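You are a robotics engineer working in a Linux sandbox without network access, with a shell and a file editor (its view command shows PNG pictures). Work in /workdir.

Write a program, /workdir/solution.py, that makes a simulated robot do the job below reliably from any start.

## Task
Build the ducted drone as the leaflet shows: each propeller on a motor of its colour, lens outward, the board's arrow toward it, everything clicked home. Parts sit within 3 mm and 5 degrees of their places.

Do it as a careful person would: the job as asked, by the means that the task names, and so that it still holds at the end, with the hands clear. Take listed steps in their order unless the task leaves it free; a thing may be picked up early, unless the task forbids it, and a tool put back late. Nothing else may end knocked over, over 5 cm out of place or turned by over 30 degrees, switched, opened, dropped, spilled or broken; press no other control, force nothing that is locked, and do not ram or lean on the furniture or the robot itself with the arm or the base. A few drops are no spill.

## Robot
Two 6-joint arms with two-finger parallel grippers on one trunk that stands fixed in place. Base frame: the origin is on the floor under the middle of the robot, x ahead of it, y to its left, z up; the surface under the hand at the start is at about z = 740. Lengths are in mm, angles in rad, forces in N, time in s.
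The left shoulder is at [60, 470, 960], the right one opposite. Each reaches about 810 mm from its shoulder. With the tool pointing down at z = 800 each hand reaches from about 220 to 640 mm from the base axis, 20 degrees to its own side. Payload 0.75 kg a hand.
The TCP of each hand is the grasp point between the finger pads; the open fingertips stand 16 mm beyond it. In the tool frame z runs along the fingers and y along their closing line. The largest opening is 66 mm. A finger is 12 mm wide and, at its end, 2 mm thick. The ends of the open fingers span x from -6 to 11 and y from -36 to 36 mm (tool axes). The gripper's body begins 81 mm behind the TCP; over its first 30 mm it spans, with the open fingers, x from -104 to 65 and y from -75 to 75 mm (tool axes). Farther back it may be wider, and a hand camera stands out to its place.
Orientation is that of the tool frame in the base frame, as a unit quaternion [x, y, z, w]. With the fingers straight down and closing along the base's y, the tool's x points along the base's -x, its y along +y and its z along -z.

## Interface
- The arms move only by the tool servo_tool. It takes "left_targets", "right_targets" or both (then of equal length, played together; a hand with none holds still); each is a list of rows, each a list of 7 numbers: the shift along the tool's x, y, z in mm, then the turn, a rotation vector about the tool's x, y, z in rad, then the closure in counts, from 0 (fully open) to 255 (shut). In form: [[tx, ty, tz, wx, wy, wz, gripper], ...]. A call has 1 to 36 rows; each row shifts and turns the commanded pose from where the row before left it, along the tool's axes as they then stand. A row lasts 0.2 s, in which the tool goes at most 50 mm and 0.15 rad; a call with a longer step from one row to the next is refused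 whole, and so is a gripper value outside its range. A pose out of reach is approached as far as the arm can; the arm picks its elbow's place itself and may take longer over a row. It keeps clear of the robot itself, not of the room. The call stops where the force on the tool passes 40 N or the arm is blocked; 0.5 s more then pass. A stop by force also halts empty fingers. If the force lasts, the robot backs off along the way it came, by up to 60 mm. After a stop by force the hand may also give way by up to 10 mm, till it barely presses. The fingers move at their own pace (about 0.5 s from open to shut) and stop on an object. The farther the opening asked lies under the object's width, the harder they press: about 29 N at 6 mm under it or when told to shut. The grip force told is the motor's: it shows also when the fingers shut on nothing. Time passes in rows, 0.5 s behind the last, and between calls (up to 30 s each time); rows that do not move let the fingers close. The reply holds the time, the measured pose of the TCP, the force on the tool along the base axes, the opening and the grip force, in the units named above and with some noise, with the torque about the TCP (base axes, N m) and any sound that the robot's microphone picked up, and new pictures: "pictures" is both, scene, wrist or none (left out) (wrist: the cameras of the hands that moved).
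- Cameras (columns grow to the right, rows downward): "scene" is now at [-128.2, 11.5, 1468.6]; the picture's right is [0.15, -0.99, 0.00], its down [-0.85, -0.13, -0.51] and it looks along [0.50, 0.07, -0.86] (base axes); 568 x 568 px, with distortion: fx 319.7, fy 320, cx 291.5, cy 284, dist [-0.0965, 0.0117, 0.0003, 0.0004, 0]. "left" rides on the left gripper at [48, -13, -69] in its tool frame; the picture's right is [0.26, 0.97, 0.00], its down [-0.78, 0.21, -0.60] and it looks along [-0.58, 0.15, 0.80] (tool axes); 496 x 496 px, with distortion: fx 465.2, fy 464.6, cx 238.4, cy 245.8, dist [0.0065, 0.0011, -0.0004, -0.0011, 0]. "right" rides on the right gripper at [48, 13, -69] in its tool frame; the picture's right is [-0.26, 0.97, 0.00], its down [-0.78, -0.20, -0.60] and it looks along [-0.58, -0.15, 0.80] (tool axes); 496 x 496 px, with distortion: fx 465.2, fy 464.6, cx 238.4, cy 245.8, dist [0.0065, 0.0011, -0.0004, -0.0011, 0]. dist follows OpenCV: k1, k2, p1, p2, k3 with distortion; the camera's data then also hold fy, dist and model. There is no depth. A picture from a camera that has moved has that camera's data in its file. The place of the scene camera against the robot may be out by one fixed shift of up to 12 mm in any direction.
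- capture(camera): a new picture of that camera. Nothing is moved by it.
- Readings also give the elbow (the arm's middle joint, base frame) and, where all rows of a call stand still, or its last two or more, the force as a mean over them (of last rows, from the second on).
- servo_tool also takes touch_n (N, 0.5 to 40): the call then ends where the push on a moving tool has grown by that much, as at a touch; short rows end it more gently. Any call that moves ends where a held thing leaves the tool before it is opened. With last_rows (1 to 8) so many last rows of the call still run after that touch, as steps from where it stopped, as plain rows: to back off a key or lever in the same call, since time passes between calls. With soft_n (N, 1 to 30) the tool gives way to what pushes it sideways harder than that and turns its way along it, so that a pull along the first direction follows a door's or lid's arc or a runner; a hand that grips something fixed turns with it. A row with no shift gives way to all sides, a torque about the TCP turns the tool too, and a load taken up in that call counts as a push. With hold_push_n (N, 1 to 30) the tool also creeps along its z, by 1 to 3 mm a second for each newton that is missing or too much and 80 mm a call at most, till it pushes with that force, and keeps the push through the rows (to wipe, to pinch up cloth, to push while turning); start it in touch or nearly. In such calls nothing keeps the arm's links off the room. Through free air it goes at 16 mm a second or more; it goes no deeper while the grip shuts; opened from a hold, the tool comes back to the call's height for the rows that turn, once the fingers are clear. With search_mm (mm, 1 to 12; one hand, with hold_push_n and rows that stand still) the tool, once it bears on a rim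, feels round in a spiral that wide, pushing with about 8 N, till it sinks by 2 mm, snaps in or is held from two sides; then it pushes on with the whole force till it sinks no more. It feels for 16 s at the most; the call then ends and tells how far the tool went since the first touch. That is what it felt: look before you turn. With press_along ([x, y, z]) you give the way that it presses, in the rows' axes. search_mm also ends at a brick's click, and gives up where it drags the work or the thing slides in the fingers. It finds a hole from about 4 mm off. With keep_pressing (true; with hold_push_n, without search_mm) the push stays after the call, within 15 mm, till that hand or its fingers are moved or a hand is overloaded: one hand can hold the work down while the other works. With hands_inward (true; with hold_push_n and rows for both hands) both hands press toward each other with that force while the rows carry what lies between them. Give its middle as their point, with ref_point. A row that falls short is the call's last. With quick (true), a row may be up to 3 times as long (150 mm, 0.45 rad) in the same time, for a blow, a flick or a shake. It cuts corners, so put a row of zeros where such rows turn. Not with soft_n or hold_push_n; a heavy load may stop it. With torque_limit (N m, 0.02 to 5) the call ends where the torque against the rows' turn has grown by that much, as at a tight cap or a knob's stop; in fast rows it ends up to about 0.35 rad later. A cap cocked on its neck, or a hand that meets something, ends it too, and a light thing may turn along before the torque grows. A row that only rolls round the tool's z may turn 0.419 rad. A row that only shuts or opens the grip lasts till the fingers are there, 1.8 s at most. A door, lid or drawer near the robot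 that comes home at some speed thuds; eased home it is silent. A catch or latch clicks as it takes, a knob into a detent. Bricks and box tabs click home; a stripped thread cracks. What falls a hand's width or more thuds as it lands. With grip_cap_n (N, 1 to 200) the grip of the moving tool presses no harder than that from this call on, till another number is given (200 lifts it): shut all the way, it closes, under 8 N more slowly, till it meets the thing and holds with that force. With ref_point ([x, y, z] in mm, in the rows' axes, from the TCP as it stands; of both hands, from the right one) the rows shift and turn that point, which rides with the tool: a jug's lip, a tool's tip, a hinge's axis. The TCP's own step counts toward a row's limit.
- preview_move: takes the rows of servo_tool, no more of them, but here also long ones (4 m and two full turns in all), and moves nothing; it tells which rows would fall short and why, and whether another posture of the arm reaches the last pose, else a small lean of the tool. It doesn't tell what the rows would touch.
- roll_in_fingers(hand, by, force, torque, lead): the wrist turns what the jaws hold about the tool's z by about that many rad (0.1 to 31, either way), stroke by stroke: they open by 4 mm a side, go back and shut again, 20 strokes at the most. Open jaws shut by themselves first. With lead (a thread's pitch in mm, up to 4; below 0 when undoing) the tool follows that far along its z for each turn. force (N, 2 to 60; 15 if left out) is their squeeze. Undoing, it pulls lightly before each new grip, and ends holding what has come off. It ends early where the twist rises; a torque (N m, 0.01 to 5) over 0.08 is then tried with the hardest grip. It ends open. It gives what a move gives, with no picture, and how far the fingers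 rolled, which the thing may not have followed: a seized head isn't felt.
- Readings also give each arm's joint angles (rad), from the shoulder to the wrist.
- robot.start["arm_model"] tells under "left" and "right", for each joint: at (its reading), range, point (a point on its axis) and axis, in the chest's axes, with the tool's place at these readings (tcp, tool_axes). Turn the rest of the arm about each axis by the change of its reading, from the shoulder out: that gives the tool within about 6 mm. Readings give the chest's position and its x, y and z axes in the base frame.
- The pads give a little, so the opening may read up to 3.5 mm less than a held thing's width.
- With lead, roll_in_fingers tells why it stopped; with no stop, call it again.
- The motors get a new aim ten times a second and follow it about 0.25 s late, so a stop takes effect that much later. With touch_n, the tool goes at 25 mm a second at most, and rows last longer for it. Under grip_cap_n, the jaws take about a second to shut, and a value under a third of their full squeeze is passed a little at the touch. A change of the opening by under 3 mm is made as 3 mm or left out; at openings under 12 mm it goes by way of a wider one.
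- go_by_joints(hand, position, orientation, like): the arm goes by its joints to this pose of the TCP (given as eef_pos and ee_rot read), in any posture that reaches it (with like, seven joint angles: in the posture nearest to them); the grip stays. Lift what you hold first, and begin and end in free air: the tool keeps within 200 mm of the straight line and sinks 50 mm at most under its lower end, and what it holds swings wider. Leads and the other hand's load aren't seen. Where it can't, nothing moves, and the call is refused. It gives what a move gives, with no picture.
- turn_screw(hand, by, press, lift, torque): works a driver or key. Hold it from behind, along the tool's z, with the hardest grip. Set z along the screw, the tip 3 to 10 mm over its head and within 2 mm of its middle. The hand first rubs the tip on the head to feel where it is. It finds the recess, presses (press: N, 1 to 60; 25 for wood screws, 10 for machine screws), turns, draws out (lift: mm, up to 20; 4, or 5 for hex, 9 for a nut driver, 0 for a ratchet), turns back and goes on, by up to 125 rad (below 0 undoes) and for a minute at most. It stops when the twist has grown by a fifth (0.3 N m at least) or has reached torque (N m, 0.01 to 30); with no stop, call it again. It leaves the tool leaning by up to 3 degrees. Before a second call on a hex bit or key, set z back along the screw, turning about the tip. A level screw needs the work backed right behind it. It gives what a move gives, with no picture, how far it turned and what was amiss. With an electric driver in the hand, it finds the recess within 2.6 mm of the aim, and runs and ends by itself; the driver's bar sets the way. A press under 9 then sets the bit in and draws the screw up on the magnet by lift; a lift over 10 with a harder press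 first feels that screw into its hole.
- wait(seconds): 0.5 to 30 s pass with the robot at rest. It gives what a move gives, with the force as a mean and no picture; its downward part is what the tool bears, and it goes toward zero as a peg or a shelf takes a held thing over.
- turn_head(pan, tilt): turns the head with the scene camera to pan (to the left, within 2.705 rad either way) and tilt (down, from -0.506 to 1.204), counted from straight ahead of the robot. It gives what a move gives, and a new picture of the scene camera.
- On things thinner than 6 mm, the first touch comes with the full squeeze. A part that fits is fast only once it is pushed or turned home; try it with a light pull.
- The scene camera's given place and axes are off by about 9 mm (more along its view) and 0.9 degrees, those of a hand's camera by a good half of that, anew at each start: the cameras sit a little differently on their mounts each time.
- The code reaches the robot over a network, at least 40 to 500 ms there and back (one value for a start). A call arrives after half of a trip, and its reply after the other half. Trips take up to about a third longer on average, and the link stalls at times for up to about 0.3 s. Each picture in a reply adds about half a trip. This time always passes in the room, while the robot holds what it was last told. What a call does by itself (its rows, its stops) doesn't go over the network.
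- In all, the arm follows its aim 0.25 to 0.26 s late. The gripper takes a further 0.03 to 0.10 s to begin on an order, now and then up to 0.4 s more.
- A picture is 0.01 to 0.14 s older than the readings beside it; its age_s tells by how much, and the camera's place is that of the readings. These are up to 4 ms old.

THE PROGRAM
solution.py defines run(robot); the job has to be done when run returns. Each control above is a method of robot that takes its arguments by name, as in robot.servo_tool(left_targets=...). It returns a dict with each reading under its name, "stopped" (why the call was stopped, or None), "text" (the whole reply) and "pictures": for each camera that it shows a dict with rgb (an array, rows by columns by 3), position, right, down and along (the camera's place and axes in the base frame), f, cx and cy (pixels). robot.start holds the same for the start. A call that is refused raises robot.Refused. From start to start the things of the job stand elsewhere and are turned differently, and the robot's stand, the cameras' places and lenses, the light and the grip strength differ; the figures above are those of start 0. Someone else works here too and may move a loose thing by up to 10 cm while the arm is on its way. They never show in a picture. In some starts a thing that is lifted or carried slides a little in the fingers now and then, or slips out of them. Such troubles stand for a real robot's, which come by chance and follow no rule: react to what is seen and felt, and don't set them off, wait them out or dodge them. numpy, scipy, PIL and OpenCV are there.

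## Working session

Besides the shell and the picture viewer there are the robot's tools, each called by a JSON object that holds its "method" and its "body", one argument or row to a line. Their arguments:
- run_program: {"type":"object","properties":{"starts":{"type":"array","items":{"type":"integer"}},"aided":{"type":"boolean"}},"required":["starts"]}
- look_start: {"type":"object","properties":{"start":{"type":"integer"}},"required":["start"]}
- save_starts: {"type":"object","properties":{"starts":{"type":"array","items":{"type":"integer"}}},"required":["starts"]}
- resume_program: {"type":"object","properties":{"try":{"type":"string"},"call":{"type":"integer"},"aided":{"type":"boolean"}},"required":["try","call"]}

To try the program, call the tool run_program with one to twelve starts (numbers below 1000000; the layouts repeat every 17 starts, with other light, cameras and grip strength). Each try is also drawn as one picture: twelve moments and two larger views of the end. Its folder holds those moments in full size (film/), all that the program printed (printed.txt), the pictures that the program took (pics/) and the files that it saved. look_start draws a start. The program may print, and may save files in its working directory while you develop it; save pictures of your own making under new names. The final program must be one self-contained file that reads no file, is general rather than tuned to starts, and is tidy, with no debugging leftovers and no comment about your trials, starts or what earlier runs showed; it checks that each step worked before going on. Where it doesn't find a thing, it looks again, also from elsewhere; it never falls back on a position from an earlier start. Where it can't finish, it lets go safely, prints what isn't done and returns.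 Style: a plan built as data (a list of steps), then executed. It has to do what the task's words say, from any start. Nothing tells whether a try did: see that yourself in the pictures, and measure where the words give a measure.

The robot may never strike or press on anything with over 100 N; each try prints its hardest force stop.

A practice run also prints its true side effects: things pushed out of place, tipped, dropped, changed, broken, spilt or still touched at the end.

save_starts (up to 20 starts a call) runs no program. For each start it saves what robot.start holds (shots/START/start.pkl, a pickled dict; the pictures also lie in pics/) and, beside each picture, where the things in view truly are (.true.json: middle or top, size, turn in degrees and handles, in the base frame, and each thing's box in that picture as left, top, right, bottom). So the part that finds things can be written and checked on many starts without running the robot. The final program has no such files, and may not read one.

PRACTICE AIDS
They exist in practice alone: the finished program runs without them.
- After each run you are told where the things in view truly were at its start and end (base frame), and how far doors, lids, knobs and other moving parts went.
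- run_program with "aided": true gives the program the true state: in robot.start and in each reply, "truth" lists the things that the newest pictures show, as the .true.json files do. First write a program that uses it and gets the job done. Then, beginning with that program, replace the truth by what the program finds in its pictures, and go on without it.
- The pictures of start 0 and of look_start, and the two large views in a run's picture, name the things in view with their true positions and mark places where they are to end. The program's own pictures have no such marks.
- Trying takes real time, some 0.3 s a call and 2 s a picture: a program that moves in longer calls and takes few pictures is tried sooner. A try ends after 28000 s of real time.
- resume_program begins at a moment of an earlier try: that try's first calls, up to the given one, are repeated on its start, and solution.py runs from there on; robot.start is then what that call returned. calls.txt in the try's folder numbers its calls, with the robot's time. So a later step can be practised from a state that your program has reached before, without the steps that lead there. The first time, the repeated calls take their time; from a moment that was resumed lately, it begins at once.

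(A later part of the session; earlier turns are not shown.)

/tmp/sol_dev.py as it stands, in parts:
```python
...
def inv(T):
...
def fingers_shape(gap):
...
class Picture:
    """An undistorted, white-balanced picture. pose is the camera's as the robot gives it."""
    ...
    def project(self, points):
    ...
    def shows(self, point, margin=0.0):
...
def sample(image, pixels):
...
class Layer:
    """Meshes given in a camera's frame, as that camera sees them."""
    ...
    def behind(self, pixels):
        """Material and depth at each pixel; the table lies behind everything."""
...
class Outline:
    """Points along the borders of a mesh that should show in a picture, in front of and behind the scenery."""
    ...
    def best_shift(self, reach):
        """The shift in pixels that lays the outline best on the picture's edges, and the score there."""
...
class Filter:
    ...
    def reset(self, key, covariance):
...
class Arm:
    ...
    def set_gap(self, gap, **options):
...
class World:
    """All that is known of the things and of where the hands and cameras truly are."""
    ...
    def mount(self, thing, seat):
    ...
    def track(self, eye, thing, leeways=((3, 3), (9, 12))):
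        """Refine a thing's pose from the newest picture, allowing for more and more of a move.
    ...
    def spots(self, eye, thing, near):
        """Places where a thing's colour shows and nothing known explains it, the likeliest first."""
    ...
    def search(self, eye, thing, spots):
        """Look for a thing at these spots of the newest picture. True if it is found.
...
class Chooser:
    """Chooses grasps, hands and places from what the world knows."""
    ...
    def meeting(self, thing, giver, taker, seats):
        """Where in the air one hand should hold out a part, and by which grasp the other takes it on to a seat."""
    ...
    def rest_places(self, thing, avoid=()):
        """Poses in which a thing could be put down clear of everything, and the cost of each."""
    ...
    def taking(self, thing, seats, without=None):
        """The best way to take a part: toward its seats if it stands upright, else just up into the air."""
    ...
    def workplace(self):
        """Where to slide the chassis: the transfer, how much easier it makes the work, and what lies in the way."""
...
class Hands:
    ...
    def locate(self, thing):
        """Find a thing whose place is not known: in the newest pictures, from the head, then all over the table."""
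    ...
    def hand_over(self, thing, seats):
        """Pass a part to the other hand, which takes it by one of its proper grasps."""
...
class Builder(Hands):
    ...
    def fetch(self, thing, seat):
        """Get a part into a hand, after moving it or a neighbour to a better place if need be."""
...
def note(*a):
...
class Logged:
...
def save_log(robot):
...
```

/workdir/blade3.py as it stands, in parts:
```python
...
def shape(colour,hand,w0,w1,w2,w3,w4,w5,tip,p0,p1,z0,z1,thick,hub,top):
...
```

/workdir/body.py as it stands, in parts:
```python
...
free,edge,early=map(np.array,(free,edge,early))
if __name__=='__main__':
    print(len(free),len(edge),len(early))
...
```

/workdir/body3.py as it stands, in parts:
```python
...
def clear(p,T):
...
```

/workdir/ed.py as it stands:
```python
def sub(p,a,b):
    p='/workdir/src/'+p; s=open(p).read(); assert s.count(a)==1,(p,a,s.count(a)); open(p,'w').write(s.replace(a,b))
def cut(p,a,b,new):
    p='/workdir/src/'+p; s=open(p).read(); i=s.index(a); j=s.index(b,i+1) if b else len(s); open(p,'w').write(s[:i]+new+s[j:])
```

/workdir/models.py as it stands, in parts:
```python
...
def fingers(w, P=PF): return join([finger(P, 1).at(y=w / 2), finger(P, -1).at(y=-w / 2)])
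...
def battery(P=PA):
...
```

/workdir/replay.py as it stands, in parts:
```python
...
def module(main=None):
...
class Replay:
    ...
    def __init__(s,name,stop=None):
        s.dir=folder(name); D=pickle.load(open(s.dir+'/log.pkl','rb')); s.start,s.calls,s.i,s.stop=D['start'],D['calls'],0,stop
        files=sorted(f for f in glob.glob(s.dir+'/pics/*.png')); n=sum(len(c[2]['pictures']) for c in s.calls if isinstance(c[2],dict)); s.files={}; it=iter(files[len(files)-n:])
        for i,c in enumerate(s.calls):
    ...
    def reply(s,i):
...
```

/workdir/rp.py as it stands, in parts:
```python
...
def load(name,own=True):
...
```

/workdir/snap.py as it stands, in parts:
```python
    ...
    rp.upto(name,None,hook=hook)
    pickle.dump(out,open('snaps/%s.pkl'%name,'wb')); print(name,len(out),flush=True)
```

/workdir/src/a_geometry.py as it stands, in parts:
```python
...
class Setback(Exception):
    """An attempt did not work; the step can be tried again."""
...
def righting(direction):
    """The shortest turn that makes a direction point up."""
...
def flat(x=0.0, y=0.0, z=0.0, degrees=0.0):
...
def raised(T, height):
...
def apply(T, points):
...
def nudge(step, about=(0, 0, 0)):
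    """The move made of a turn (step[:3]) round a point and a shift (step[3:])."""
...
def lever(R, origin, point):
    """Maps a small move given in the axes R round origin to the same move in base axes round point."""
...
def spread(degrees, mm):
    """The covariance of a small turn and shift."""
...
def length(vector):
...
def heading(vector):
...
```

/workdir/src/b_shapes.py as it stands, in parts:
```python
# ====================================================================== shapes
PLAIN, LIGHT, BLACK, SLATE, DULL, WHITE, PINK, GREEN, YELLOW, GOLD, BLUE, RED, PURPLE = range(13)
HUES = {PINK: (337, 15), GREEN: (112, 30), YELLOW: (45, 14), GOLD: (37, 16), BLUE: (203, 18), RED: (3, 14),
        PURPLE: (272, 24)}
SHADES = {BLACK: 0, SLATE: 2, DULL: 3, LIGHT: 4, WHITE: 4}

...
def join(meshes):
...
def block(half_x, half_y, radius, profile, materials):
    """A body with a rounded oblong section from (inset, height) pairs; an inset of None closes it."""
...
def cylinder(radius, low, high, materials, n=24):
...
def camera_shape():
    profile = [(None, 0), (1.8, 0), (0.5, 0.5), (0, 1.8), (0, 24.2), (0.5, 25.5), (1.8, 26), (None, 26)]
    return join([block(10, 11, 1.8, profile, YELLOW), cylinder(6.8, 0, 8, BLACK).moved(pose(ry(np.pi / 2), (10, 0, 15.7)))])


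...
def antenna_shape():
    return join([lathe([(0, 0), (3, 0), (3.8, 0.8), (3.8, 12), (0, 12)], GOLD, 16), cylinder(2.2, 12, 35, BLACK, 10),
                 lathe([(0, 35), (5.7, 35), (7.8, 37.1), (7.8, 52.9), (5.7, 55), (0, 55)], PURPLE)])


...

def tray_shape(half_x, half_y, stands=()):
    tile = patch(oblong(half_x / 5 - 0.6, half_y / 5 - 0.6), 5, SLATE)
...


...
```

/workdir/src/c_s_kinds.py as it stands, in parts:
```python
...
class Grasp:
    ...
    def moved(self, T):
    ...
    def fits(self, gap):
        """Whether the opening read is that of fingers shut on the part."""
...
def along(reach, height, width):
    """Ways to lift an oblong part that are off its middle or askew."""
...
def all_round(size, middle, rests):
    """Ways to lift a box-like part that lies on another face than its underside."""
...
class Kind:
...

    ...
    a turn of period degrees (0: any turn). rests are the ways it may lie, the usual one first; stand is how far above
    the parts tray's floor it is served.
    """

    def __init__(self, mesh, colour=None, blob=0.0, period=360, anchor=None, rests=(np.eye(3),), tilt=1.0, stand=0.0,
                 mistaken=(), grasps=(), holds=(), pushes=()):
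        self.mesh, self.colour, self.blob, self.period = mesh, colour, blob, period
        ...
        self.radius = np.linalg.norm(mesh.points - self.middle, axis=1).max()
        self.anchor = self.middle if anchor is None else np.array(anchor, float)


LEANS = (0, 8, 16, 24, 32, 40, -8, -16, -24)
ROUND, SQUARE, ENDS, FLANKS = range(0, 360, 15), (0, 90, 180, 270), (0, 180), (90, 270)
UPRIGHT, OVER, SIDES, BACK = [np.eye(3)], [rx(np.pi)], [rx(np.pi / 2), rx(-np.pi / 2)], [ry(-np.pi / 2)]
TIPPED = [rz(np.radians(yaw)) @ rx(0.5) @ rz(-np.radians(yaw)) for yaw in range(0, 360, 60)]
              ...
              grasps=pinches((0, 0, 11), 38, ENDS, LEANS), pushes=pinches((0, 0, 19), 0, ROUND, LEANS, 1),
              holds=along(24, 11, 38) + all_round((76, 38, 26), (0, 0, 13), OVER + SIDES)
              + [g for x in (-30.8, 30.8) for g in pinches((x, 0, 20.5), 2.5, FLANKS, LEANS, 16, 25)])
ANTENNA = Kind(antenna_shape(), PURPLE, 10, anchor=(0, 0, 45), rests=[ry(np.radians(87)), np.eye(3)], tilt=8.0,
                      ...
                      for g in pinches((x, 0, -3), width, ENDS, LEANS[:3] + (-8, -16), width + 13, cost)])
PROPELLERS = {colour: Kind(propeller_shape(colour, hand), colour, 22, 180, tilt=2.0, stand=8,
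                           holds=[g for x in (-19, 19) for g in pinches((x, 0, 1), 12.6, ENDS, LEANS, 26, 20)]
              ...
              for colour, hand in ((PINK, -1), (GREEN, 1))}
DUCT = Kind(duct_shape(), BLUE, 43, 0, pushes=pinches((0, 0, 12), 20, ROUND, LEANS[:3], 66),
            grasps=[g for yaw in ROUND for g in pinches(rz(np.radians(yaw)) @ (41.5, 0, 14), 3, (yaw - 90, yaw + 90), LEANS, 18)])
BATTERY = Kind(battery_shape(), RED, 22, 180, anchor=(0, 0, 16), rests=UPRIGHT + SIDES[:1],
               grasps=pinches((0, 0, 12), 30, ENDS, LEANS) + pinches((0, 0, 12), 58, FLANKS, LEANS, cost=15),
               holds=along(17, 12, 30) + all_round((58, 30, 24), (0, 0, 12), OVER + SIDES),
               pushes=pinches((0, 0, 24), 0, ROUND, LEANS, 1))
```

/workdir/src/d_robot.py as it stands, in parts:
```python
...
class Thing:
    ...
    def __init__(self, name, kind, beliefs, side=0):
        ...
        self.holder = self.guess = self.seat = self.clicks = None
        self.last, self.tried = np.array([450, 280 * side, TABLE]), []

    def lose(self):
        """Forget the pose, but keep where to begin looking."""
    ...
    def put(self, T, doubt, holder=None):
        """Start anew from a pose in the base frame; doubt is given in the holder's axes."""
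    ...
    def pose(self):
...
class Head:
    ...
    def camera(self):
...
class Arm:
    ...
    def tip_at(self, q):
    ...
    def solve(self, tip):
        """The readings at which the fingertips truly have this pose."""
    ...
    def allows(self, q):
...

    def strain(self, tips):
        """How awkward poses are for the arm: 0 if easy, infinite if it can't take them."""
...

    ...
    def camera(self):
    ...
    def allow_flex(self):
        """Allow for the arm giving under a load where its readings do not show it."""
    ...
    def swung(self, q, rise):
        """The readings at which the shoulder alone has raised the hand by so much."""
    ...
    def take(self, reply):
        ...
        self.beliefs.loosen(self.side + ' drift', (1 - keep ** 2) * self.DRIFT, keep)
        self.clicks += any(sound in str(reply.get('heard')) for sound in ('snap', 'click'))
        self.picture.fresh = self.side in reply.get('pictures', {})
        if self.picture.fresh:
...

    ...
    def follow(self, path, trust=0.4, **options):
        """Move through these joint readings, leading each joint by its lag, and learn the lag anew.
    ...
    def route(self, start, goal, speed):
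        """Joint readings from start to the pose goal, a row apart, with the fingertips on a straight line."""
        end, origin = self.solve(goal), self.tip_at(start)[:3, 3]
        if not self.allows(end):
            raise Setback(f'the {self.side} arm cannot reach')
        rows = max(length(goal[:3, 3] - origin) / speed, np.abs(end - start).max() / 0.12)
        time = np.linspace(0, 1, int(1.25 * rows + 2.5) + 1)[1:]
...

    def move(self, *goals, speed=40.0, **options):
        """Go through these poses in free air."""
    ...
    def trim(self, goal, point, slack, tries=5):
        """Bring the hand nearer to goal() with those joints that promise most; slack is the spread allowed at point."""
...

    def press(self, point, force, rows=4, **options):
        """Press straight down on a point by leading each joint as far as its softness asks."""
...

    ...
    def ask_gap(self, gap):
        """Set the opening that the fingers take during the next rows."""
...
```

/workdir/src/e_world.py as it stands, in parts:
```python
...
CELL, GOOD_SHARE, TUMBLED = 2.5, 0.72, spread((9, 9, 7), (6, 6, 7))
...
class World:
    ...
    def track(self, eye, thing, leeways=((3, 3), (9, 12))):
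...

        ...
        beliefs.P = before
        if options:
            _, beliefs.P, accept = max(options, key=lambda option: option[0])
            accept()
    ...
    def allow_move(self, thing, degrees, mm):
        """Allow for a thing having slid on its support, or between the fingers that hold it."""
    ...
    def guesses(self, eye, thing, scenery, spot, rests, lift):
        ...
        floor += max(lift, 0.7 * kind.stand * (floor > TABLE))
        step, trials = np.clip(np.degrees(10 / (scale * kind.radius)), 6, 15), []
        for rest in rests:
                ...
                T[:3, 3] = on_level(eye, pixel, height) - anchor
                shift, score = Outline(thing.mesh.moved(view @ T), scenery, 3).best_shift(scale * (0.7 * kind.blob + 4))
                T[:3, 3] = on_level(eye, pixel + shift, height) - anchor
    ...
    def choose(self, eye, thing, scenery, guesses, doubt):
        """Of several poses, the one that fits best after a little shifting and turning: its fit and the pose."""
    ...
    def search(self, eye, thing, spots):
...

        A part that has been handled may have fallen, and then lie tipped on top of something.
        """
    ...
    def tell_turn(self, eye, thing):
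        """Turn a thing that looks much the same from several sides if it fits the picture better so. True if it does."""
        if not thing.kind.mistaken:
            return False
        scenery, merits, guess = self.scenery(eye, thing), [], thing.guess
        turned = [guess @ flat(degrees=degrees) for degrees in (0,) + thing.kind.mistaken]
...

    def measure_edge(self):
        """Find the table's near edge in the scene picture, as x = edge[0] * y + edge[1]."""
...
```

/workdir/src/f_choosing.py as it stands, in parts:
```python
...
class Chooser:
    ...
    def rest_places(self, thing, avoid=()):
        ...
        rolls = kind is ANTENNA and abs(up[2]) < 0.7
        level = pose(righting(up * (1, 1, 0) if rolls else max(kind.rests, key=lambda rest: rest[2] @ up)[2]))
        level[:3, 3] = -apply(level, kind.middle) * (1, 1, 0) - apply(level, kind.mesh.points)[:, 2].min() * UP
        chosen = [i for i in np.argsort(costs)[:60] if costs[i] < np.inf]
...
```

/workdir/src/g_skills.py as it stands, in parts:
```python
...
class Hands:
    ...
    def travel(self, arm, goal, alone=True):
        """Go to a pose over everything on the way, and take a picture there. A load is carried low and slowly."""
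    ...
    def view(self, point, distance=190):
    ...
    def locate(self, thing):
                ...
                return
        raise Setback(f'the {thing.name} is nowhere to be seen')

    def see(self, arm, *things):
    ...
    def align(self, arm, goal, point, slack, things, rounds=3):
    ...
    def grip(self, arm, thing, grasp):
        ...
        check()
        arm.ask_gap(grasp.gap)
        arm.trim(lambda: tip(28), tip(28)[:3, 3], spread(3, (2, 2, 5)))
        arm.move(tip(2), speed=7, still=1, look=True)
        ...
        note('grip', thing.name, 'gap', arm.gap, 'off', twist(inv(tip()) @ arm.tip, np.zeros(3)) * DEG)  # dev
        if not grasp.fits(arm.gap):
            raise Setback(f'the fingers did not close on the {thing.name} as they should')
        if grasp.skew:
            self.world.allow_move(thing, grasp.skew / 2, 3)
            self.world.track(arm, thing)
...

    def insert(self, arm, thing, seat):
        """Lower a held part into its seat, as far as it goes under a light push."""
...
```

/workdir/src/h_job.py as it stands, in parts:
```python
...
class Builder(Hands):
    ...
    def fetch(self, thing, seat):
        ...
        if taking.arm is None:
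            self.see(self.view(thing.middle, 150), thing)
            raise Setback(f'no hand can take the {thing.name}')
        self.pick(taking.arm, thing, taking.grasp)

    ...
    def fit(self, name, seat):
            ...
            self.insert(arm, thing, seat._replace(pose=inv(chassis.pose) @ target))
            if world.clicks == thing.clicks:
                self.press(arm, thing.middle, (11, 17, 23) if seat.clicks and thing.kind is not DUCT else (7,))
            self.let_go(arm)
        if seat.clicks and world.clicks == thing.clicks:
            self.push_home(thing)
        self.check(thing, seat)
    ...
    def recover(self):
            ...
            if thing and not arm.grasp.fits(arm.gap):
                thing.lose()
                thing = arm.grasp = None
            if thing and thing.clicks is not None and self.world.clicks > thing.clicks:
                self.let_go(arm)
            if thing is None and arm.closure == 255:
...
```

```bash
cd /workdir && cat > e1.py <<'E'
from ed import *
sub('b_shapes.py',"PLAIN, LIGHT, BLACK, SLATE, DULL, WHITE, PINK, GREEN, YELLOW, GOLD, BLUE, RED, PURPLE = range(13)","PLAIN, LIGHT, BLACK, DARK, SLATE, DULL, WHITE, PINK, GREEN, YELLOW, GOLD, BLUE, RED, PURPLE = range(14)")
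sub('b_shapes.py',"SHADES = {BLACK: 0, SLATE: 2,","SHADES = {BLACK: 0, DARK: 1, SLATE: 2,")
sub('b_shapes.py',"""    return join([block(10, 11, 1.8, profile, YELLOW), cylinder(6.8, 0, 8, BLACK).moved(pose(ry(np.pi / 2), (10, 0, 15.7)))])""",
"""    lens = cylinder(6.8, 0, 8, [DARK, DARK, PLAIN]).moved(pose(ry(np.pi / 2), (10, 0, 15.7)))
    return join([block(10, 11, 1.8, profile, YELLOW), lens])""")
sub('b_shapes.py',"cylinder(2.2, 12, 35, BLACK, 10)","cylinder(2.2, 12, 35, DARK, 10)")
sub('b_shapes.py',"""def tray_shape(""","""LABEL = np.stack(np.meshgrid(np.arange(-22, 23), np.arange(-11, 12), 24), -1)[:, :, 0]


def tray_shape(""")

# kinds
sub('c_s_kinds.py',"""    the parts tray's floor it is served.
""","""    the parts tray's floor it is served. A reversible part has the same shape when it is turned over.
""")
sub('c_s_kinds.py',"mistaken=(), grasps=(), holds=(), pushes=()):","mistaken=(), reversible=False, grasps=(), holds=(), pushes=()):")
sub('c_s_kinds.py',"""        self.anchor = self.middle if anchor is None else np.array(anchor, float)
""","""        self.anchor = self.middle if anchor is None else np.array(anchor, float)
        self.over = pose(rx(np.pi), 2 * self.middle) if reversible else None
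        if reversible:
            self.holds += [hold.moved(self.over) for hold in self.holds]
""")
sub('c_s_kinds.py',"colour, 22, 180, tilt=2.0, stand=8,","colour, 22, 180, tilt=2.0, stand=8, reversible=True,")
sub('c_s_kinds.py',"BLUE, 43, 0, pushes=","BLUE, 43, 0, reversible=True, pushes=")
sub('c_s_kinds.py',"anchor=(0, 0, 16), rests=UPRIGHT + SIDES[:1],","anchor=(0, 0, 16), rests=UPRIGHT + SIDES[:1], reversible=True,")
sub('c_s_kinds.py',"all_round((58, 30, 24), (0, 0, 12), OVER + SIDES),","all_round((58, 30, 24), (0, 0, 12), SIDES[:1]),")

# robot
sub('d_robot.py',"        self.last, self.tried = np.array([450, 280 * side, TABLE]), []","        self.last, self.tried, self.upset, self.fell = np.array([450, 280 * side, TABLE]), [], False, False")
sub('d_robot.py',"""        self.clicks += any(sound in str(reply.get('heard')) for sound in ('snap', 'click'))
""","""        heard = str(reply.get('heard'))
        self.clicks += ('snap' in heard or 'click' in heard) - ('pop' in heard)
""")

# world
sub('e_world.py',"best_shift(scale * (0.7 * kind.blob + 4))","best_shift(scale * reach)")
sub('e_world.py',"""        step, trials = np.clip(""","""        reach = 0.7 * kind.blob + (18 if kind.colour == WHITE else 4)
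        step, trials = np.clip(""")
cut('e_world.py',"        A part that has been handled may have fallen","        if options:\n            thing.put(max(",
'''        A part that may have been upset is also looked for on its other faces, and tipped on top of something.
        """
        thing.guess = thing.holder = None
        kind, scenery, options = thing.kind, self.scenery(eye, thing), []
        ways, doubt = [(kind.rests[:1], 0)], kind.doubt
        if thing.upset and thing is not self.chassis and eye is not self.head:
            tipped = [tip @ rest for rest in kind.rests for tip in TIPPED]
            ways, doubt = ways + [(kind.rests[1:], 0), (kind.rests, 20), (tipped, 6)], TUMBLED
        trials = list(itertools.product(ways, spots))
        while trials:
            way, spot = trials.pop(0)
            guesses = self.guesses(eye, thing, scenery, spot, *way)
            if guesses:
                result, T = self.choose(eye, thing, scenery, guesses, doubt)
                middle, (weak, strong) = apply(result.pose, kind.middle), np.linalg.eigvalsh(result.info[3:5, 3:5])
                if (result.share > 0.65 and result.hits > 0.5 * kind.radius * eye.picture.focal[0] / length(middle)
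                        and eye.picture.shows(middle, 15) and weak > 0.05 * strong):
                    options.append((result.merit, T))
                    trials = [(ways[0], apply(T, kind.middle))] * (way is not ways[0]) + trials * (result.share < 0.85)
''')
sub('e_world.py',"""        if not thing.kind.mistaken:
            return False
""","""        if not thing.kind.mistaken:
            return thing.kind is BATTERY and self.tell_side(eye, thing)
""")
sub('e_world.py',"""    def measure_edge(self):""","""    def tell_side(self, eye, battery):
        \"\"\"Turn the battery over if the face taken for its top has no print, or the other face has. True if so.\"\"\"
        picture = eye.picture
        for is_top, T in (True, battery.pose), (False, battery.pose @ BATTERY.over):
            face = inv(eye.camera) @ T
            points = apply(face, LABEL)
            pixels = picture.project(points)
            depth = self.scenery(eye, battery).behind(pixels.reshape(-1, 2))[1].reshape(LABEL.shape[:2])
            shown = (depth > points[..., 2]) & ((pixels > 3) & (pixels < picture.size - 4)).all(-1)
            shown = ndimage.binary_erosion(shown, iterations=3, border_value=1)
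            if shown.mean() > 0.4 and (points @ face[:3, 2] / np.linalg.norm(points, axis=2)).mean() < -0.25:
                vivid = sample(picture.vivid, pixels)
                grain = np.median(np.abs(vivid - ndimage.gaussian_filter(vivid, 2.5))[shown]) / np.percentile(vivid[shown], 90)
                note('   print', is_top, '%.3f' % grain, '%.2f' % shown.mean())  # dev
                if (grain > 0.04) != is_top:
                    battery.put(battery.pose @ BATTERY.over, spread(2, 2), battery.holder)
                    return True
        return False

    def measure_edge(self):""")

# choosing
sub('f_choosing.py',"""        level = pose(righting(up * (1, 1, 0) if rolls else max(kind.rests, key=lambda rest: rest[2] @ up)[2]))
""","""        ups = np.array([sign * rest[2] for rest in kind.rests for sign in (1, -1)])
        level = pose(righting(up * (1, 1, 0) if rolls else ups[np.argmax(ups @ up)]))
""")

# skills
sub('g_skills.py',"""        raise Setback(f'the {thing.name} is nowhere to be seen')""","""        thing.upset = True
        raise Setback(f'the {thing.name} is nowhere to be seen')""")
sub('g_skills.py',"""        arm.ask_gap(grasp.gap)
        arm.trim(lambda: tip(28)""","""        thing.upset = True
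        arm.ask_gap(grasp.gap)
        arm.trim(lambda: tip(28)""")
sub('g_skills.py',"""        if not grasp.fits(arm.gap):
            raise""","""        if not grasp.fits(arm.gap):
            if thing.holder is None:
                thing.lose()
            raise""")
cut('g_skills.py',"    def insert(self","    def press(self",'''    def clicked(self, thing):
        return thing.clicks is not None and self.world.clicks > thing.clicks

    def insert(self, arm, thing, seat):
        """Get a held part into its seat. Distance is what the camera tells worst, so later tries aim nearer and farther."""
        chassis = self.world.chassis
        self.travel(arm, chassis.pose @ raised(seat.pose, seat.entry + 28) @ inv(thing.local))
        self.see(arm, thing, chassis)
        sight = (thing.middle - arm.camera[:3, 3]) @ chassis.pose[:3, :2]
        for shift in 0, 0, 1.7, -1.7, 3.4, -3.4:
            if self.lower(arm, thing, seat._replace(pose=flat(*shift * sight / length(sight)) @ seat.pose)):
                return
            arm.move(raised(arm.tip, seat.entry + 9 - self.misfit(thing, seat)[5]), speed=5)
        self.set_aside(arm)
        raise Setback(f'the {thing.name} does not go into its seat')

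    def lower(self, arm, thing, seat):
        """Line a held part up just over its seat and lower it, with a firmer push if it sticks. True if it has entered."""
        world, chassis = self.world, self.world.chassis

        def tip(height):
            return chassis.pose @ raised(seat.pose, height) @ inv(thing.local)

        def poised():
            height = np.clip(self.misfit(thing, seat)[5] - seat.entry, 1.5, 8)
            return arm.tip_at(arm.swung(arm.reading_for(tip(seat.entry)), height))

        def look(touching):
            if touching:
                world.allow_move(chassis, 0.3, 0.5)
                arm.allow_flex()
            self.see(arm, thing, chassis)
            note('  went to', 0.0 if touching else seat.entry + 8.0, self.misfit(thing, seat) * DEG, arm.force)  # dev
            return self.misfit(thing, seat)

        arm.move(poised(), speed=7, still=1, look=True)
        look(False)
        self.align(arm, poised, lambda: thing.pose[:3, 3], spread(1.2, (0.65, 0.65, 1.2)), [thing, chassis])
        drop = self.misfit(thing, seat)[5] - seat.entry + 3
        arm.follow([arm.swung(arm.q, -drop * share) for share in (0.3, 0.6, 0.8, 1)], trust=0, still=1, look=True)
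        off = look(True)
        for force in 0, 0, 12, 18:
            at_mouth = off[5] > seat.entry - 2
            if at_mouth and length(off[3:5]) > (1.5 if force else 2.2):
                break
            if at_mouth and force:
                arm.press(thing.middle, force, still=1, look=True)
            else:
                arm.move(tip(off[5] - 5 if at_mouth else -1), speed=3, trust=0, still=1, look=True)
            before, off = off, look(True)
            depth = seat.entry - off[5]
            entered = depth > 1.5 and length(off[3:5]) < min(0.7 * depth, 3)
            if self.clicked(thing) or (entered and (off[5] < 2.5 or before[5] - off[5] < 1)):
                return True
        return False

''')
sub('d_robot.py',"""    def strain(self, tips):""","""    def reading_for(self, tip):
        q = self.solve(tip)
        if not self.allows(q):
            raise Setback(f'the {self.side} arm cannot reach')
        return q

    def strain(self, tips):""")
sub('d_robot.py',"""        end, origin = self.solve(goal), self.tip_at(start)[:3, 3]
        if not self.allows(end):
            raise Setback(f'the {self.side} arm cannot reach')
""","""        end, origin = self.reading_for(goal), self.tip_at(start)[:3, 3]
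""")

# job
sub('h_job.py',"""            self.see(self.view(thing.middle, 150), thing)
            raise""","""            self.view(thing.middle, 150)
            thing.lose()
            raise""")
sub('h_job.py',"            if world.clicks == thing.clicks:\n","            if not self.clicked(thing):\n")
sub('h_job.py',"""        if seat.clicks and world.clicks == thing.clicks:
            self.push_home""","""        if seat.clicks and not self.clicked(thing):
            self.push_home""")
sub('h_job.py',"""        if seat.clicks and world.clicks == thing.clicks:
            raise""","""        if seat.clicks and not self.clicked(thing):
            raise""")
sub('h_job.py',"""                thing.lose()
                thing = arm.grasp = None
            if thing and thing.clicks is not None and self.world.clicks > thing.clicks:""","""                thing.lose()
                thing.fell = True
                thing = arm.grasp = None
            if thing and self.clicked(thing):""")
E
python e1.py && ./mk.sh "" && cat /tmp/s1.log /tmp/s2.log; cat off.py; cat t14.py
```

```text
import replay,pickle,glob,numpy as np,cam,lay,time
S=replay.module()
def setup(s):
    class R: start=pickle.load(open(f'shots/{s}/start.pkl','rb'))
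    w=S.World(R); F=sorted(glob.glob(f'runs/007_start{s}/pics/*.png'))[3:]
    w.head.picture=S.Picture(cam.load(F[0])); w.beliefs.reset('head',S.spread(0.8,10))
    return w,F
def show(w,f,gap=66):
    arm=w.left if 'left' in f else w.right; p=S.Picture(cam.load(f),arm.picture.white); arm.picture=p; q=arm.q
    arm.q=arm.inverse(p.pose@S.inv(arm.mount)@S.inv(arm.TIP)); keep=np.exp(-S.length(arm.q-q)/0.7-0.003); w.beliefs.loosen(arm.side+' drift',(1-keep**2)*arm.DRIFT,keep)
    arm.fingers.mesh=S.fingers_shape(gap); return arm
def err(s,t):
    key=t.name.rstrip(' 1234'); T=[u for u in lay.truth(s) if u['name'].endswith(key)]
    if not T: return 'no truth'
    c=S.apply(t.pose,t.kind.middle); u=min(T,key=lambda u:np.linalg.norm(c-u['centre'])); P=t.pose
    yaw=S.heading(P[:3,0] if abs(P[2,2])>.7 else P[:3,2]); per=t.kind.period or 1
    dy=(yaw-(u['yaw']-(0 if 'prop' in key else 90))+per/2)%per-per/2
    return '%s %s %.0f'%(t.name,np.round(c-u['centre']).astype(int),dy)
from plan_test import *
w=world(0); c=S.Chooser(w); C=c.workplace()[0].target; w.chassis.put(C,S.spread(1,1))
for n,seats in (('flight board',[S.flat(z=7)]),('nose camera',[S.flat(57,0,7)]),('canopy',[S.flat(0,0,7,d) for d in (0,180)]),('battery',[S.flat(0,0,26,d) for d in (0,180)]),('antenna',[S.flat(-56,0,7,d) for d in S.ROUND])):
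    t=w.things[n]; old=t.pose; seats=C@np.array(seats)
    for k,rest in enumerate(t.kind.rests):
        if rest[2,2]>0.9: continue
        o=[]
        for yaw in 0,90,180,270:
            t0=time.time(); T=S.flat(500,20,0,yaw)@S.pose(rest); T[2,3]=740-S.apply(T,t.mesh.points)[:,2].min(); t.put(T,S.spread(1,1))
            tr=c.taking(t,seats)
            if not tr.arm: o.append('none'); continue
            giver=tr.arm; taker=w.left if giver is w.right else w.right
            t.put(giver.tip@S.inv(tr.grasp.tip),S.spread(1,1),giver); giver.gap=tr.grasp.width; giver.grasp=tr.grasp
            m=c.meeting(t,giver,taker,seats); o.append('%s w%.0f take %.0f meet %.0f %.1fs'%(giver.side[0],tr.grasp.width,tr.cost,m.cost,time.time()-t0))
        print(n,np.round(rest[2]),' | '.join(o))
    t.put(old,S.spread(1,1))
```

```bash
cd /workdir && cat > bench.py <<'E'
"""bench.py key upset runs...: searches for things anew in recorded hand pictures."""
import replay,pickle,sys,time,numpy as np,glob,collections
S=replay.module()
class Eye:
    def __init__(s,w,pic,cam): s.picture,s.cam,s.beliefs,s.side=pic,cam,w.beliefs,'eye'; w.beliefs.reset('eye',S.spread(0.3,1)); pic.fresh=True
    @property
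    def camera(s): return s.cam@S.nudge(s.beliefs['eye'])
    def camera_slopes(s,p): c=s.camera; return [('eye',S.lever(c[:3,:3],c[:3,3],p))]
def scene(R,sn):
    w=S.World(R); w.edge=sn['edge']
    for a in w.arms:
        tip,gap,fp=sn['arms'][a.side]; a.fingers.put(fp,S.spread(.1,.1)); a.fingers.mesh=S.fingers_shape(gap)
    for n,(T,h,seat,tried) in sn['things'].items():
        t=w.things[n]; t.put(T,S.spread(.5,.5))
        if seat is not None: w.mount(t,seat)
    return w,Eye(w,S.Picture(R.reply(sn['call']-1)['pictures'][sn['side']],sn['white']),sn['camera'])
def wrong(t,T):
    D=S.inv(T)@t.pose; d=S.length(t.middle-S.apply(T,t.kind.middle)); up=np.degrees(np.arccos(np.clip(D[2,2],-1,1))); per=t.kind.period
    yaw=0 if per==0 or t.kind is S.ANTENNA else abs((S.heading(D[:3,0])+per/2)%per-per/2)
    return '' if d<7 and up<20 and yaw<15 else 'd %.0f up %.0f yaw %.0f'%(d,up,yaw)
if __name__=='__main__':
    keys,upset=sys.argv[1].split(','),int(sys.argv[2]); tot=collections.defaultdict(collections.Counter)
    for name in sys.argv[3:] or [f[6:-4] for f in sorted(glob.glob('snaps/*.pkl'))]:
        R=replay.Replay(name); snaps=pickle.load(open('snaps/%s.pkl'%name,'rb'))
        for n in S.World(R).things:
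            if not any(k in n for k in keys) or 'tray' in n: continue
            c=[]
            for sn in snaps:
                if n in sn['things'] and not any(v[1] for v in sn['things'].values()) and sn['things'][n][2] is None:
                    p=S.apply(S.inv(sn['camera']),S.apply(sn['things'][n][0],(0,0,5)))
                    if 110<S.length(p)<330 and abs(p[0]/p[2])<0.33 and abs(p[1]/p[2])<0.42 and p[2]>0: c.append(sn)
            for sn in c[::max(1,-(-len(c)//4))]:
                w,eye=scene(R,sn); t=w.things[n]; T=t.pose; near=t.middle
                if np.count_nonzero(S.Outline(t.mesh.moved(S.inv(eye.camera)@T),w.scenery(eye,t),3.5).sign)<0.75*np.count_nonzero(S.Outline(t.mesh.moved(S.inv(eye.camera)@T),S.Layer(eye.picture,[]),3.5).sign)*(0.5 if n=='canopy' else 1): continue
                t.guess=None; t.upset=bool(upset); t0=time.time()
                ok=w.search(eye,t,w.spots(eye,t,near)[:3]); bad=wrong(t,T) if ok else 'missed'; k=n.rstrip(' 1234')
                tot[k]['ok' if not bad else 'missed' if not ok else 'WRONG']+=1; tot[k]['sec']+=round(time.time()-t0,1)
                if bad: print(name,sn['call'],n,bad,'dist %.0f'%S.length(near-eye.camera[:3,3]),flush=True)
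    for k,v in tot.items(): print(k,dict(v))
E
sleep 500; cat /tmp/s1.log /tmp/s2.log | grep -v Setback
```

```text
The drone is built.
016_start17 180
Not done: fit the battery
016_start18 230
Not done: fit the nose camera; fit the canopy; fit the antenna; fit pink propeller 1; fit green propeller 1; fit green propeller 2; fit pink propeller 2; fit duct 1; fit duct 2; fit duct 3; fit duct 4; fit the battery
016_start26 268
The drone is built.
016_start27 180
The drone is built.
016_start28 183
The drone is built.
016_start29 188
```

```bash
cd /workdir && export OMP_NUM_THREADS=1 OPENBLAS_NUM_THREADS=1; cat > t16.py <<'E'
from bench import *
for name in sys.argv[1:]:
    R=replay.Replay(name); o=[]
    for sn in pickle.load(open('snaps/%s.pkl'%name,'rb')):
        if 'battery' not in sn['things'] or sn['things']['battery'][2] is not None: continue
        T=sn['things']['battery'][0]; p=S.apply(S.inv(sn['camera']),S.apply(T,(0,0,12)))
        if not(p[2]>0 and abs(p[0]/p[2])<.5 and abs(p[1]/p[2])<.5 and S.length(p)<330): continue
        if len(o)>26: break
        w,eye=scene(R,sn); t=w.things['battery']; S.NOTES.clear()
        if not w.track(eye,t): continue
        S.NOTES.clear(); f=w.tell_side(eye,t); o.append('%d/%.0f:%s%s'%(sn['call'],S.length(p),','.join(n.split('print')[1].strip().replace('True ','').replace('False ','under ') for n in S.NOTES),' FLIP' if f else ''))
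    print(name,' | '.join(o))
E
python t16.py 016_start17 016_start18 016_start27 016_start28 016_start29; cat /tmp/s1.log /tmp/s2.log | grep ^016
```

```text
016_start17 4/201:0.156 1.00 | 6/257:0.154 0.43 | 43/227:0.143 1.00 | 44/203:0.141 1.00 | 45/203:0.142 1.00 | 46/216:0.140 1.00 | 54/233:0.147 1.00 | 59/221: | 68/197: | 69/168: | 70/151: | 72/149: | 75/179: | 311/166:0.160 1.00 | 312/131:0.163 1.00 | 313/108:0.167 1.00 | 315/105:0.168 1.00 | 318/105:0.162 1.00 | 319/108:0.165 1.00 | 320/108:0.167 1.00 | 326/108:0.166 1.00 | 327/108:0.167 1.00 | 328/108:0.165 1.00 | 329/108:0.165 1.00
016_start17 180
016_start18 230
016_start26 268
016_start27 180
016_start28 183
016_start29 188Traceback (most recent call last):
  File "/workdir/t16.py", line 10, in <module>
    if not w.track(eye,t): continue
           ~~~~~~~^^^^^^^
  File "/tmp/sol_dev.py", line 1109, in track
    eye.allow_flex()
    ^^^^^^^^^^^^^^
AttributeError: 'Eye' object has no attribute 'allow_flex'
```

```bash
cd /workdir && export OMP_NUM_THREADS=1 OPENBLAS_NUM_THREADS=1; sed -i 's/^    @property$/    def allow_flex(s): pass\n    @property/' bench.py; sed -i 's/if len(o)>26: break/if sn["call"]<250 and len(o)>4: continue\n        if len(o)>26: break/' t16.py; python t16.py 016_start18 016_start27 016_start28 016_start29; cat /tmp/s1.log /tmp/s2.log | grep ^016; ps aux | grep snap.py | head
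```

```text
016_start18 4/188:0.162 1.00 | 5/206:0.158 1.00 | 8/193:0.165 0.97 | 26/263: | 33/254: | 334/155:0.168 0.95 | 335/123:0.172 1.00 | 336/105:0.161 1.00 | 338/103:0.161 1.00 | 341/103:0.160 1.00 | 351/163: | 352/129: | 354/105: | 357/104: | 358/108: | 359/149:0.003 0.83 FLIP | 360/114:0.003 0.88 FLIP | 362/91:0.004 0.87 FLIP | 365/93:0.004 0.87 FLIP | 370/92:0.003 1.00 FLIP | 371/94:0.006 1.00 FLIP | 372/95:0.006 1.00 FLIP | 375/95:0.006 1.00 FLIP | 376/95:0.005 1.00 FLIP | 377/95:0.006 1.00 FLIP | 383/121:0.005 1.00 FLIP | 384/146:0.004 1.00 FLIP
016_start27 4/202:0.153 1.00 | 5/199:0.156 1.00 | 8/256:0.142 1.00 | 24/270:0.143 1.00 | 25/253:0.124 0.43 | 307/115:0.168 1.00 | 308/96:0.167 1.00 | 311/95:0.168 1.00 | 323/195:0.159 1.00 | 324/152:0.160 0.79 | 325/115:0.167 1.00 | 327/97:0.173 1.00 | 330/94:0.174 1.00 | 333/94:0.173 1.00 | 334/94:0.171 1.00 | 335/94:0.170 1.00 | 337/94:0.169 1.00 | 338/94:0.169 1.00 | 339/94:0.169 1.00 | 340/94:0.170 1.00
016_start28 4/188:0.160 1.00 | 6/251:0.142 1.00 | 9/301: | 24/223:0.134 0.43 | 25/202:0.139 0.40 | 342/153:0.165 0.94 | 343/119:0.169 1.00 | 344/96:0.174 1.00 | 350/92:0.175 1.00 | 353/92:0.175 1.00 | 354/92:0.183 1.00 | 355/92:0.183 1.00 | 357/92:0.182 1.00 | 358/92:0.181 1.00 | 359/92:0.182 1.00 | 360/92:0.181 1.00
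016_start29 4/190:0.158 1.00 | 34/248: | 50/231:0.151 1.00 | 51/207:0.159 1.00 | 52/194:0.159 0.42 | 349/115:0.165 1.00 | 350/96:0.167 1.00 | 353/96:0.165 1.00 | 354/96:0.167 1.00 | 355/96:0.166 1.00 | 356/96:0.164 1.00 | 357/96:0.166 1.00
016_start17 180
016_start18 230
016_start26 268
016_start27 180
016_start28 183
016_start29 188
agent     6775  0.0  0.0   4320  2616 ?        S    00:48   0:00 grep snap.py
```

```bash
cd /workdir && export OMP_NUM_THREADS=1 OPENBLAS_NUM_THREADS=1; cat > t14.py <<'E'
from plan_test import *
w=world(0); c=S.Chooser(w); C=c.workplace()[0].target; w.chassis.put(C,S.spread(1,1))
for n,seats in (('pink propeller 1',[S.flat(47,64,19.7,d) for d in S.ROUND]),('duct 1',[S.flat(47,64,7,d) for d in S.ROUND]),('battery',[S.flat(0,0,26,d) for d in (0,180)]),('canopy',[S.flat(0,0,7,d) for d in (0,180)]),('flight board',[S.flat(z=7)]),('nose camera',[S.flat(57,0,7)])):
    t=w.things[n]; old=t.pose; seats=C@np.array(seats)
    for k,rest in enumerate(list(t.kind.rests)+([r@S.rx(np.pi) for r in t.kind.rests] if t.kind.over is not None else [])):
        if rest[2,2]>0.9: continue
        o=[]
        for yaw in 0,90,180,270:
            t0=time.time(); T=S.flat(500,20,0,yaw)@S.pose(rest); T[2,3]=740-S.apply(T,t.mesh.points)[:,2].min(); t.put(T,S.spread(1,1))
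            tr=c.taking(t,seats)
            if not tr.arm: o.append('none'); continue
            giver=tr.arm; taker=w.left if giver is w.right else w.right
            t.put(giver.tip@S.inv(tr.grasp.tip),S.spread(1,1),giver); giver.gap=tr.grasp.width; giver.grasp=tr.grasp
            m=c.meeting(t,giver,taker,seats); o.append('%s w%.0f take %.0f meet %.0f %.1fs'%(giver.side[0],tr.grasp.width,tr.cost,m.cost,time.time()-t0))
        print(n,np.round(rest[2]),' | '.join(o))
    t.put(old,S.spread(1,1))
E
python t14.py; cat /tmp/s1.log /tmp/s2.log | grep ^016
```

```text
pink propeller 1 [ 0.  0. -1.] l w11 take 11 meet 41 1.0s | l w11 take 11 meet 41 1.1s | l w11 take 11 meet 41 0.7s | l w11 take 11 meet 41 0.7s
duct 1 [ 0.  0. -1.] l w3 take 4 meet 12 0.9s | l w3 take 4 meet 12 0.8s | l w3 take 4 meet 12 1.5s | l w3 take 4 meet 12 1.4s
battery [0. 1. 0.] l w24 take 12 meet 20 1.1s | l w24 take 11 meet 24 1.1s | l w24 take 8 meet 24 1.1s | l w24 take 8 meet 21 0.9s
battery [ 0.  0. -1.] l w30 take 10 meet 25 0.7s | l w30 take 10 meet 25 1.1s | l w30 take 10 meet 25 0.6s | l w30 take 10 meet 25 0.7s
battery [ 0. -1. -0.] l w24 take 8 meet 24 0.8s | l w24 take 8 meet 21 0.6s | l w24 take 12 meet 20 0.7s | l w24 take 11 meet 24 0.5s
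canopy [ 0.  0. -1.] l w38 take 10 meet 28 0.4s | l w38 take 10 meet 28 0.4s | l w38 take 10 meet 28 0.4s | l w38 take 10 meet 28 0.4s
canopy [0. 1. 0.] none | none | none | none
flight board [ 0.  0. -1.] l w29 take 11 meet 11 0.6s | l w29 take 11 meet 11 0.8s | l w29 take 11 meet 12 0.9s | l w29 take 11 meet 13 0.9s
nose camera [ 0.  0. -1.] l w28 take 10 meet 11 0.6s | l w22 take 9 meet 16 0.4s | l w28 take 9 meet 15 0.4s | l w22 take 10 meet 21 0.4s
nose camera [0. 1. 0.] l w28 take 13 meet 22 0.4s | l w28 take 11 meet 24 0.5s | l w26 take 12 meet 49 0.7s | r w26 take 13 meet 34 0.9s
nose camera [ 0. -1.  0.] r w28 take 30 meet 22 0.6s | l w26 take 12 meet 46 0.7s | l w28 take 11 meet 23 0.7s | l w28 take 14 meet 23 0.8s
nose camera [1. 0. 0.] l w26 take 8 meet 11 0.8s | l w22 take 11 meet 18 0.7s | l w22 take 11 meet 18 0.6s | l w26 take 8 meet 14 0.6s
016_start17 180
016_start18 230
016_start26 268
016_start27 180
016_start28 183
016_start29 188
```

```bash
cd /workdir && export OMP_NUM_THREADS=1 OPENBLAS_NUM_THREADS=1; cat > e1.py <<'E'
from ed import *
sub('c_s_kinds.py',"""              holds=along(24, 11, 38) + all_round((76, 38, 26), (0, 0, 13), OVER + SIDES)
""","""              holds=along(24, 11, 38) + [g for x in (-27, 0, 27) for g in all_round((76, 38, 26), (x, 0, 13), OVER + SIDES)]
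""")
sub('c_s_kinds.py',"""    \"\"\"Ways to lift a box-like part that lies on another face than its underside.\"\"\"""","""    \"\"\"Ways to lift a box-like part at a point of it when it lies on another face than its underside.\"\"\"""")
E
python e1.py; python t14.py | grep canopy; cat /tmp/s1.log /tmp/s2.log | grep ^016;  cat /tmp/s1.log | tail -3
```

```text
canopy [ 0.  0. -1.] l w38 take 8 meet 12 0.5s | l w38 take 7 meet 14 0.7s | l w38 take 8 meet 12 0.5s | l w38 take 7 meet 14 0.6s
canopy [0. 1. 0.] l w26 take 8 meet 9 0.7s | l w26 take 8 meet 8 0.6s | l w26 take 6 meet 10 0.6s | l w26 take 6 meet 10 0.7s
016_start17 180
016_start18 230
016_start26 268
016_start27 180
016_start28 183
016_start29 188
477 Setback on the way to fit the battery: the battery did not click
Not done: fit the battery
016_start18 230
```

```bash
cd /workdir && ps aux | grep snap.py | head -3; tail -3 /tmp/s2.log; wc -l runs/016_start20/calls.txt runs/016_start31/calls.txt; ls -la snaps; (which py-spy || true)
```

```text
agent     6836  0.0  0.0   4320  2596 ?        S    00:50   0:00 grep snap.py
318 Setback on the way to fit duct 4: the duct 4 is not in its seat
The drone is built.
016_start29 188
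  354 runs/016_start20/calls.txt
  694 runs/016_start31/calls.txt
 1048 total
total 4324
drwxr-xr-x  2 agent agent   4096 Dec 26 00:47 .
drwxr-xr-x 10 agent agent   4096 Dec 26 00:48 ..
-rw-r--r--  1 agent agent 646690 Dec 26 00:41 016_start17.pkl
-rw-r--r--  1 agent agent 827169 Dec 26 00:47 016_start18.pkl
-rw-r--r--  1 agent agent 956396 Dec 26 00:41 016_start26.pkl
-rw-r--r--  1 agent agent 645288 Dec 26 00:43 016_start27.pkl
-rw-r--r--  1 agent agent 657280 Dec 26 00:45 016_start28.pkl
-rw-r--r--  1 agent agent 677396 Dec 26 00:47 016_start29.pklwhich: no py-spy in (/usr/local/sbin:/usr/local/bin:/usr/sbin:/usr/bin:/sbin:/bin)
```

```bash
cd /workdir && cat > m_flip.py <<'E'
_run = run
def flip(b, name):
    t = b.world.things[name]; b.locate(t); t.put(t.pose @ t.kind.over, t.kind.doubt)
def upend_battery(b):
    t = b.world.things['battery']; seat = PLAN[-1][2][1]
    side = World.tell_side; World.tell_side = lambda *a: False
    try:
        b.locate(t)
        if t.pose[2, 2] > 0.7 and not t.holder: flip(b, 'battery')
        if not t.holder: b.fetch(t, seat)
        b.hand_over(t, b.seats(seat)); b.set_aside(t.holder); t.lose()
    finally: World.tell_side = side
def topple_canopy(b):
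    t = b.world.things['canopy']; b.locate(t); old = t.pose
    if not t.holder: b.fetch(t, Seat(flat(z=DECK), 11, ENDS, True))
    arm = t.holder
    poses = [raised(P, 32) @ pose(rx(s * 1.0)) for P in b.chooser.rest_places(t)[0] for s in (1, -1)]
    costs = arm.strain(np.array(poses) @ inv(t.local)); b.travel(arm, poses[np.argmin(costs)] @ inv(t.local))
    arm.set_gap(66); t.lose(); arm.grasp = None; arm.move(raised(arm.tip @ flat(z=-60), 40), speed=15)
def run(robot):
    P = {s[0]: s for s in PLAN}
    PLAN[:] = PLAN[:3] + [('topple', topple_canopy, ()), P['fit the canopy'], ('upend', upend_battery, ()), ('flip prop', flip, ('pink propeller 1',)), P['fit pink propeller 1'],
               ('flip duct', flip, ('duct 2',)), P['fit duct 2'], PLAN[-1]]
    PLAN.insert(5, PLAN[-1]); PLAN[5], PLAN[6] = PLAN[6], PLAN[5]
    seat = PLAN.pop()[2][1]; PLAN.append(('end', lambda b: None, (0, seat)[:0]))
    OPT['seat'] = seat
    try: _run(Logged(robot))
    except Exception: traceback.print_exc()
    save_log(robot)
ATTEMPTS = 4
E
sed -i "s/seat = PLAN\[-1\]\[2\]\[1\]/seat = OPT['seat']/" m_flip.py; python build.py m_flip.py
```

```text
(no output)
```

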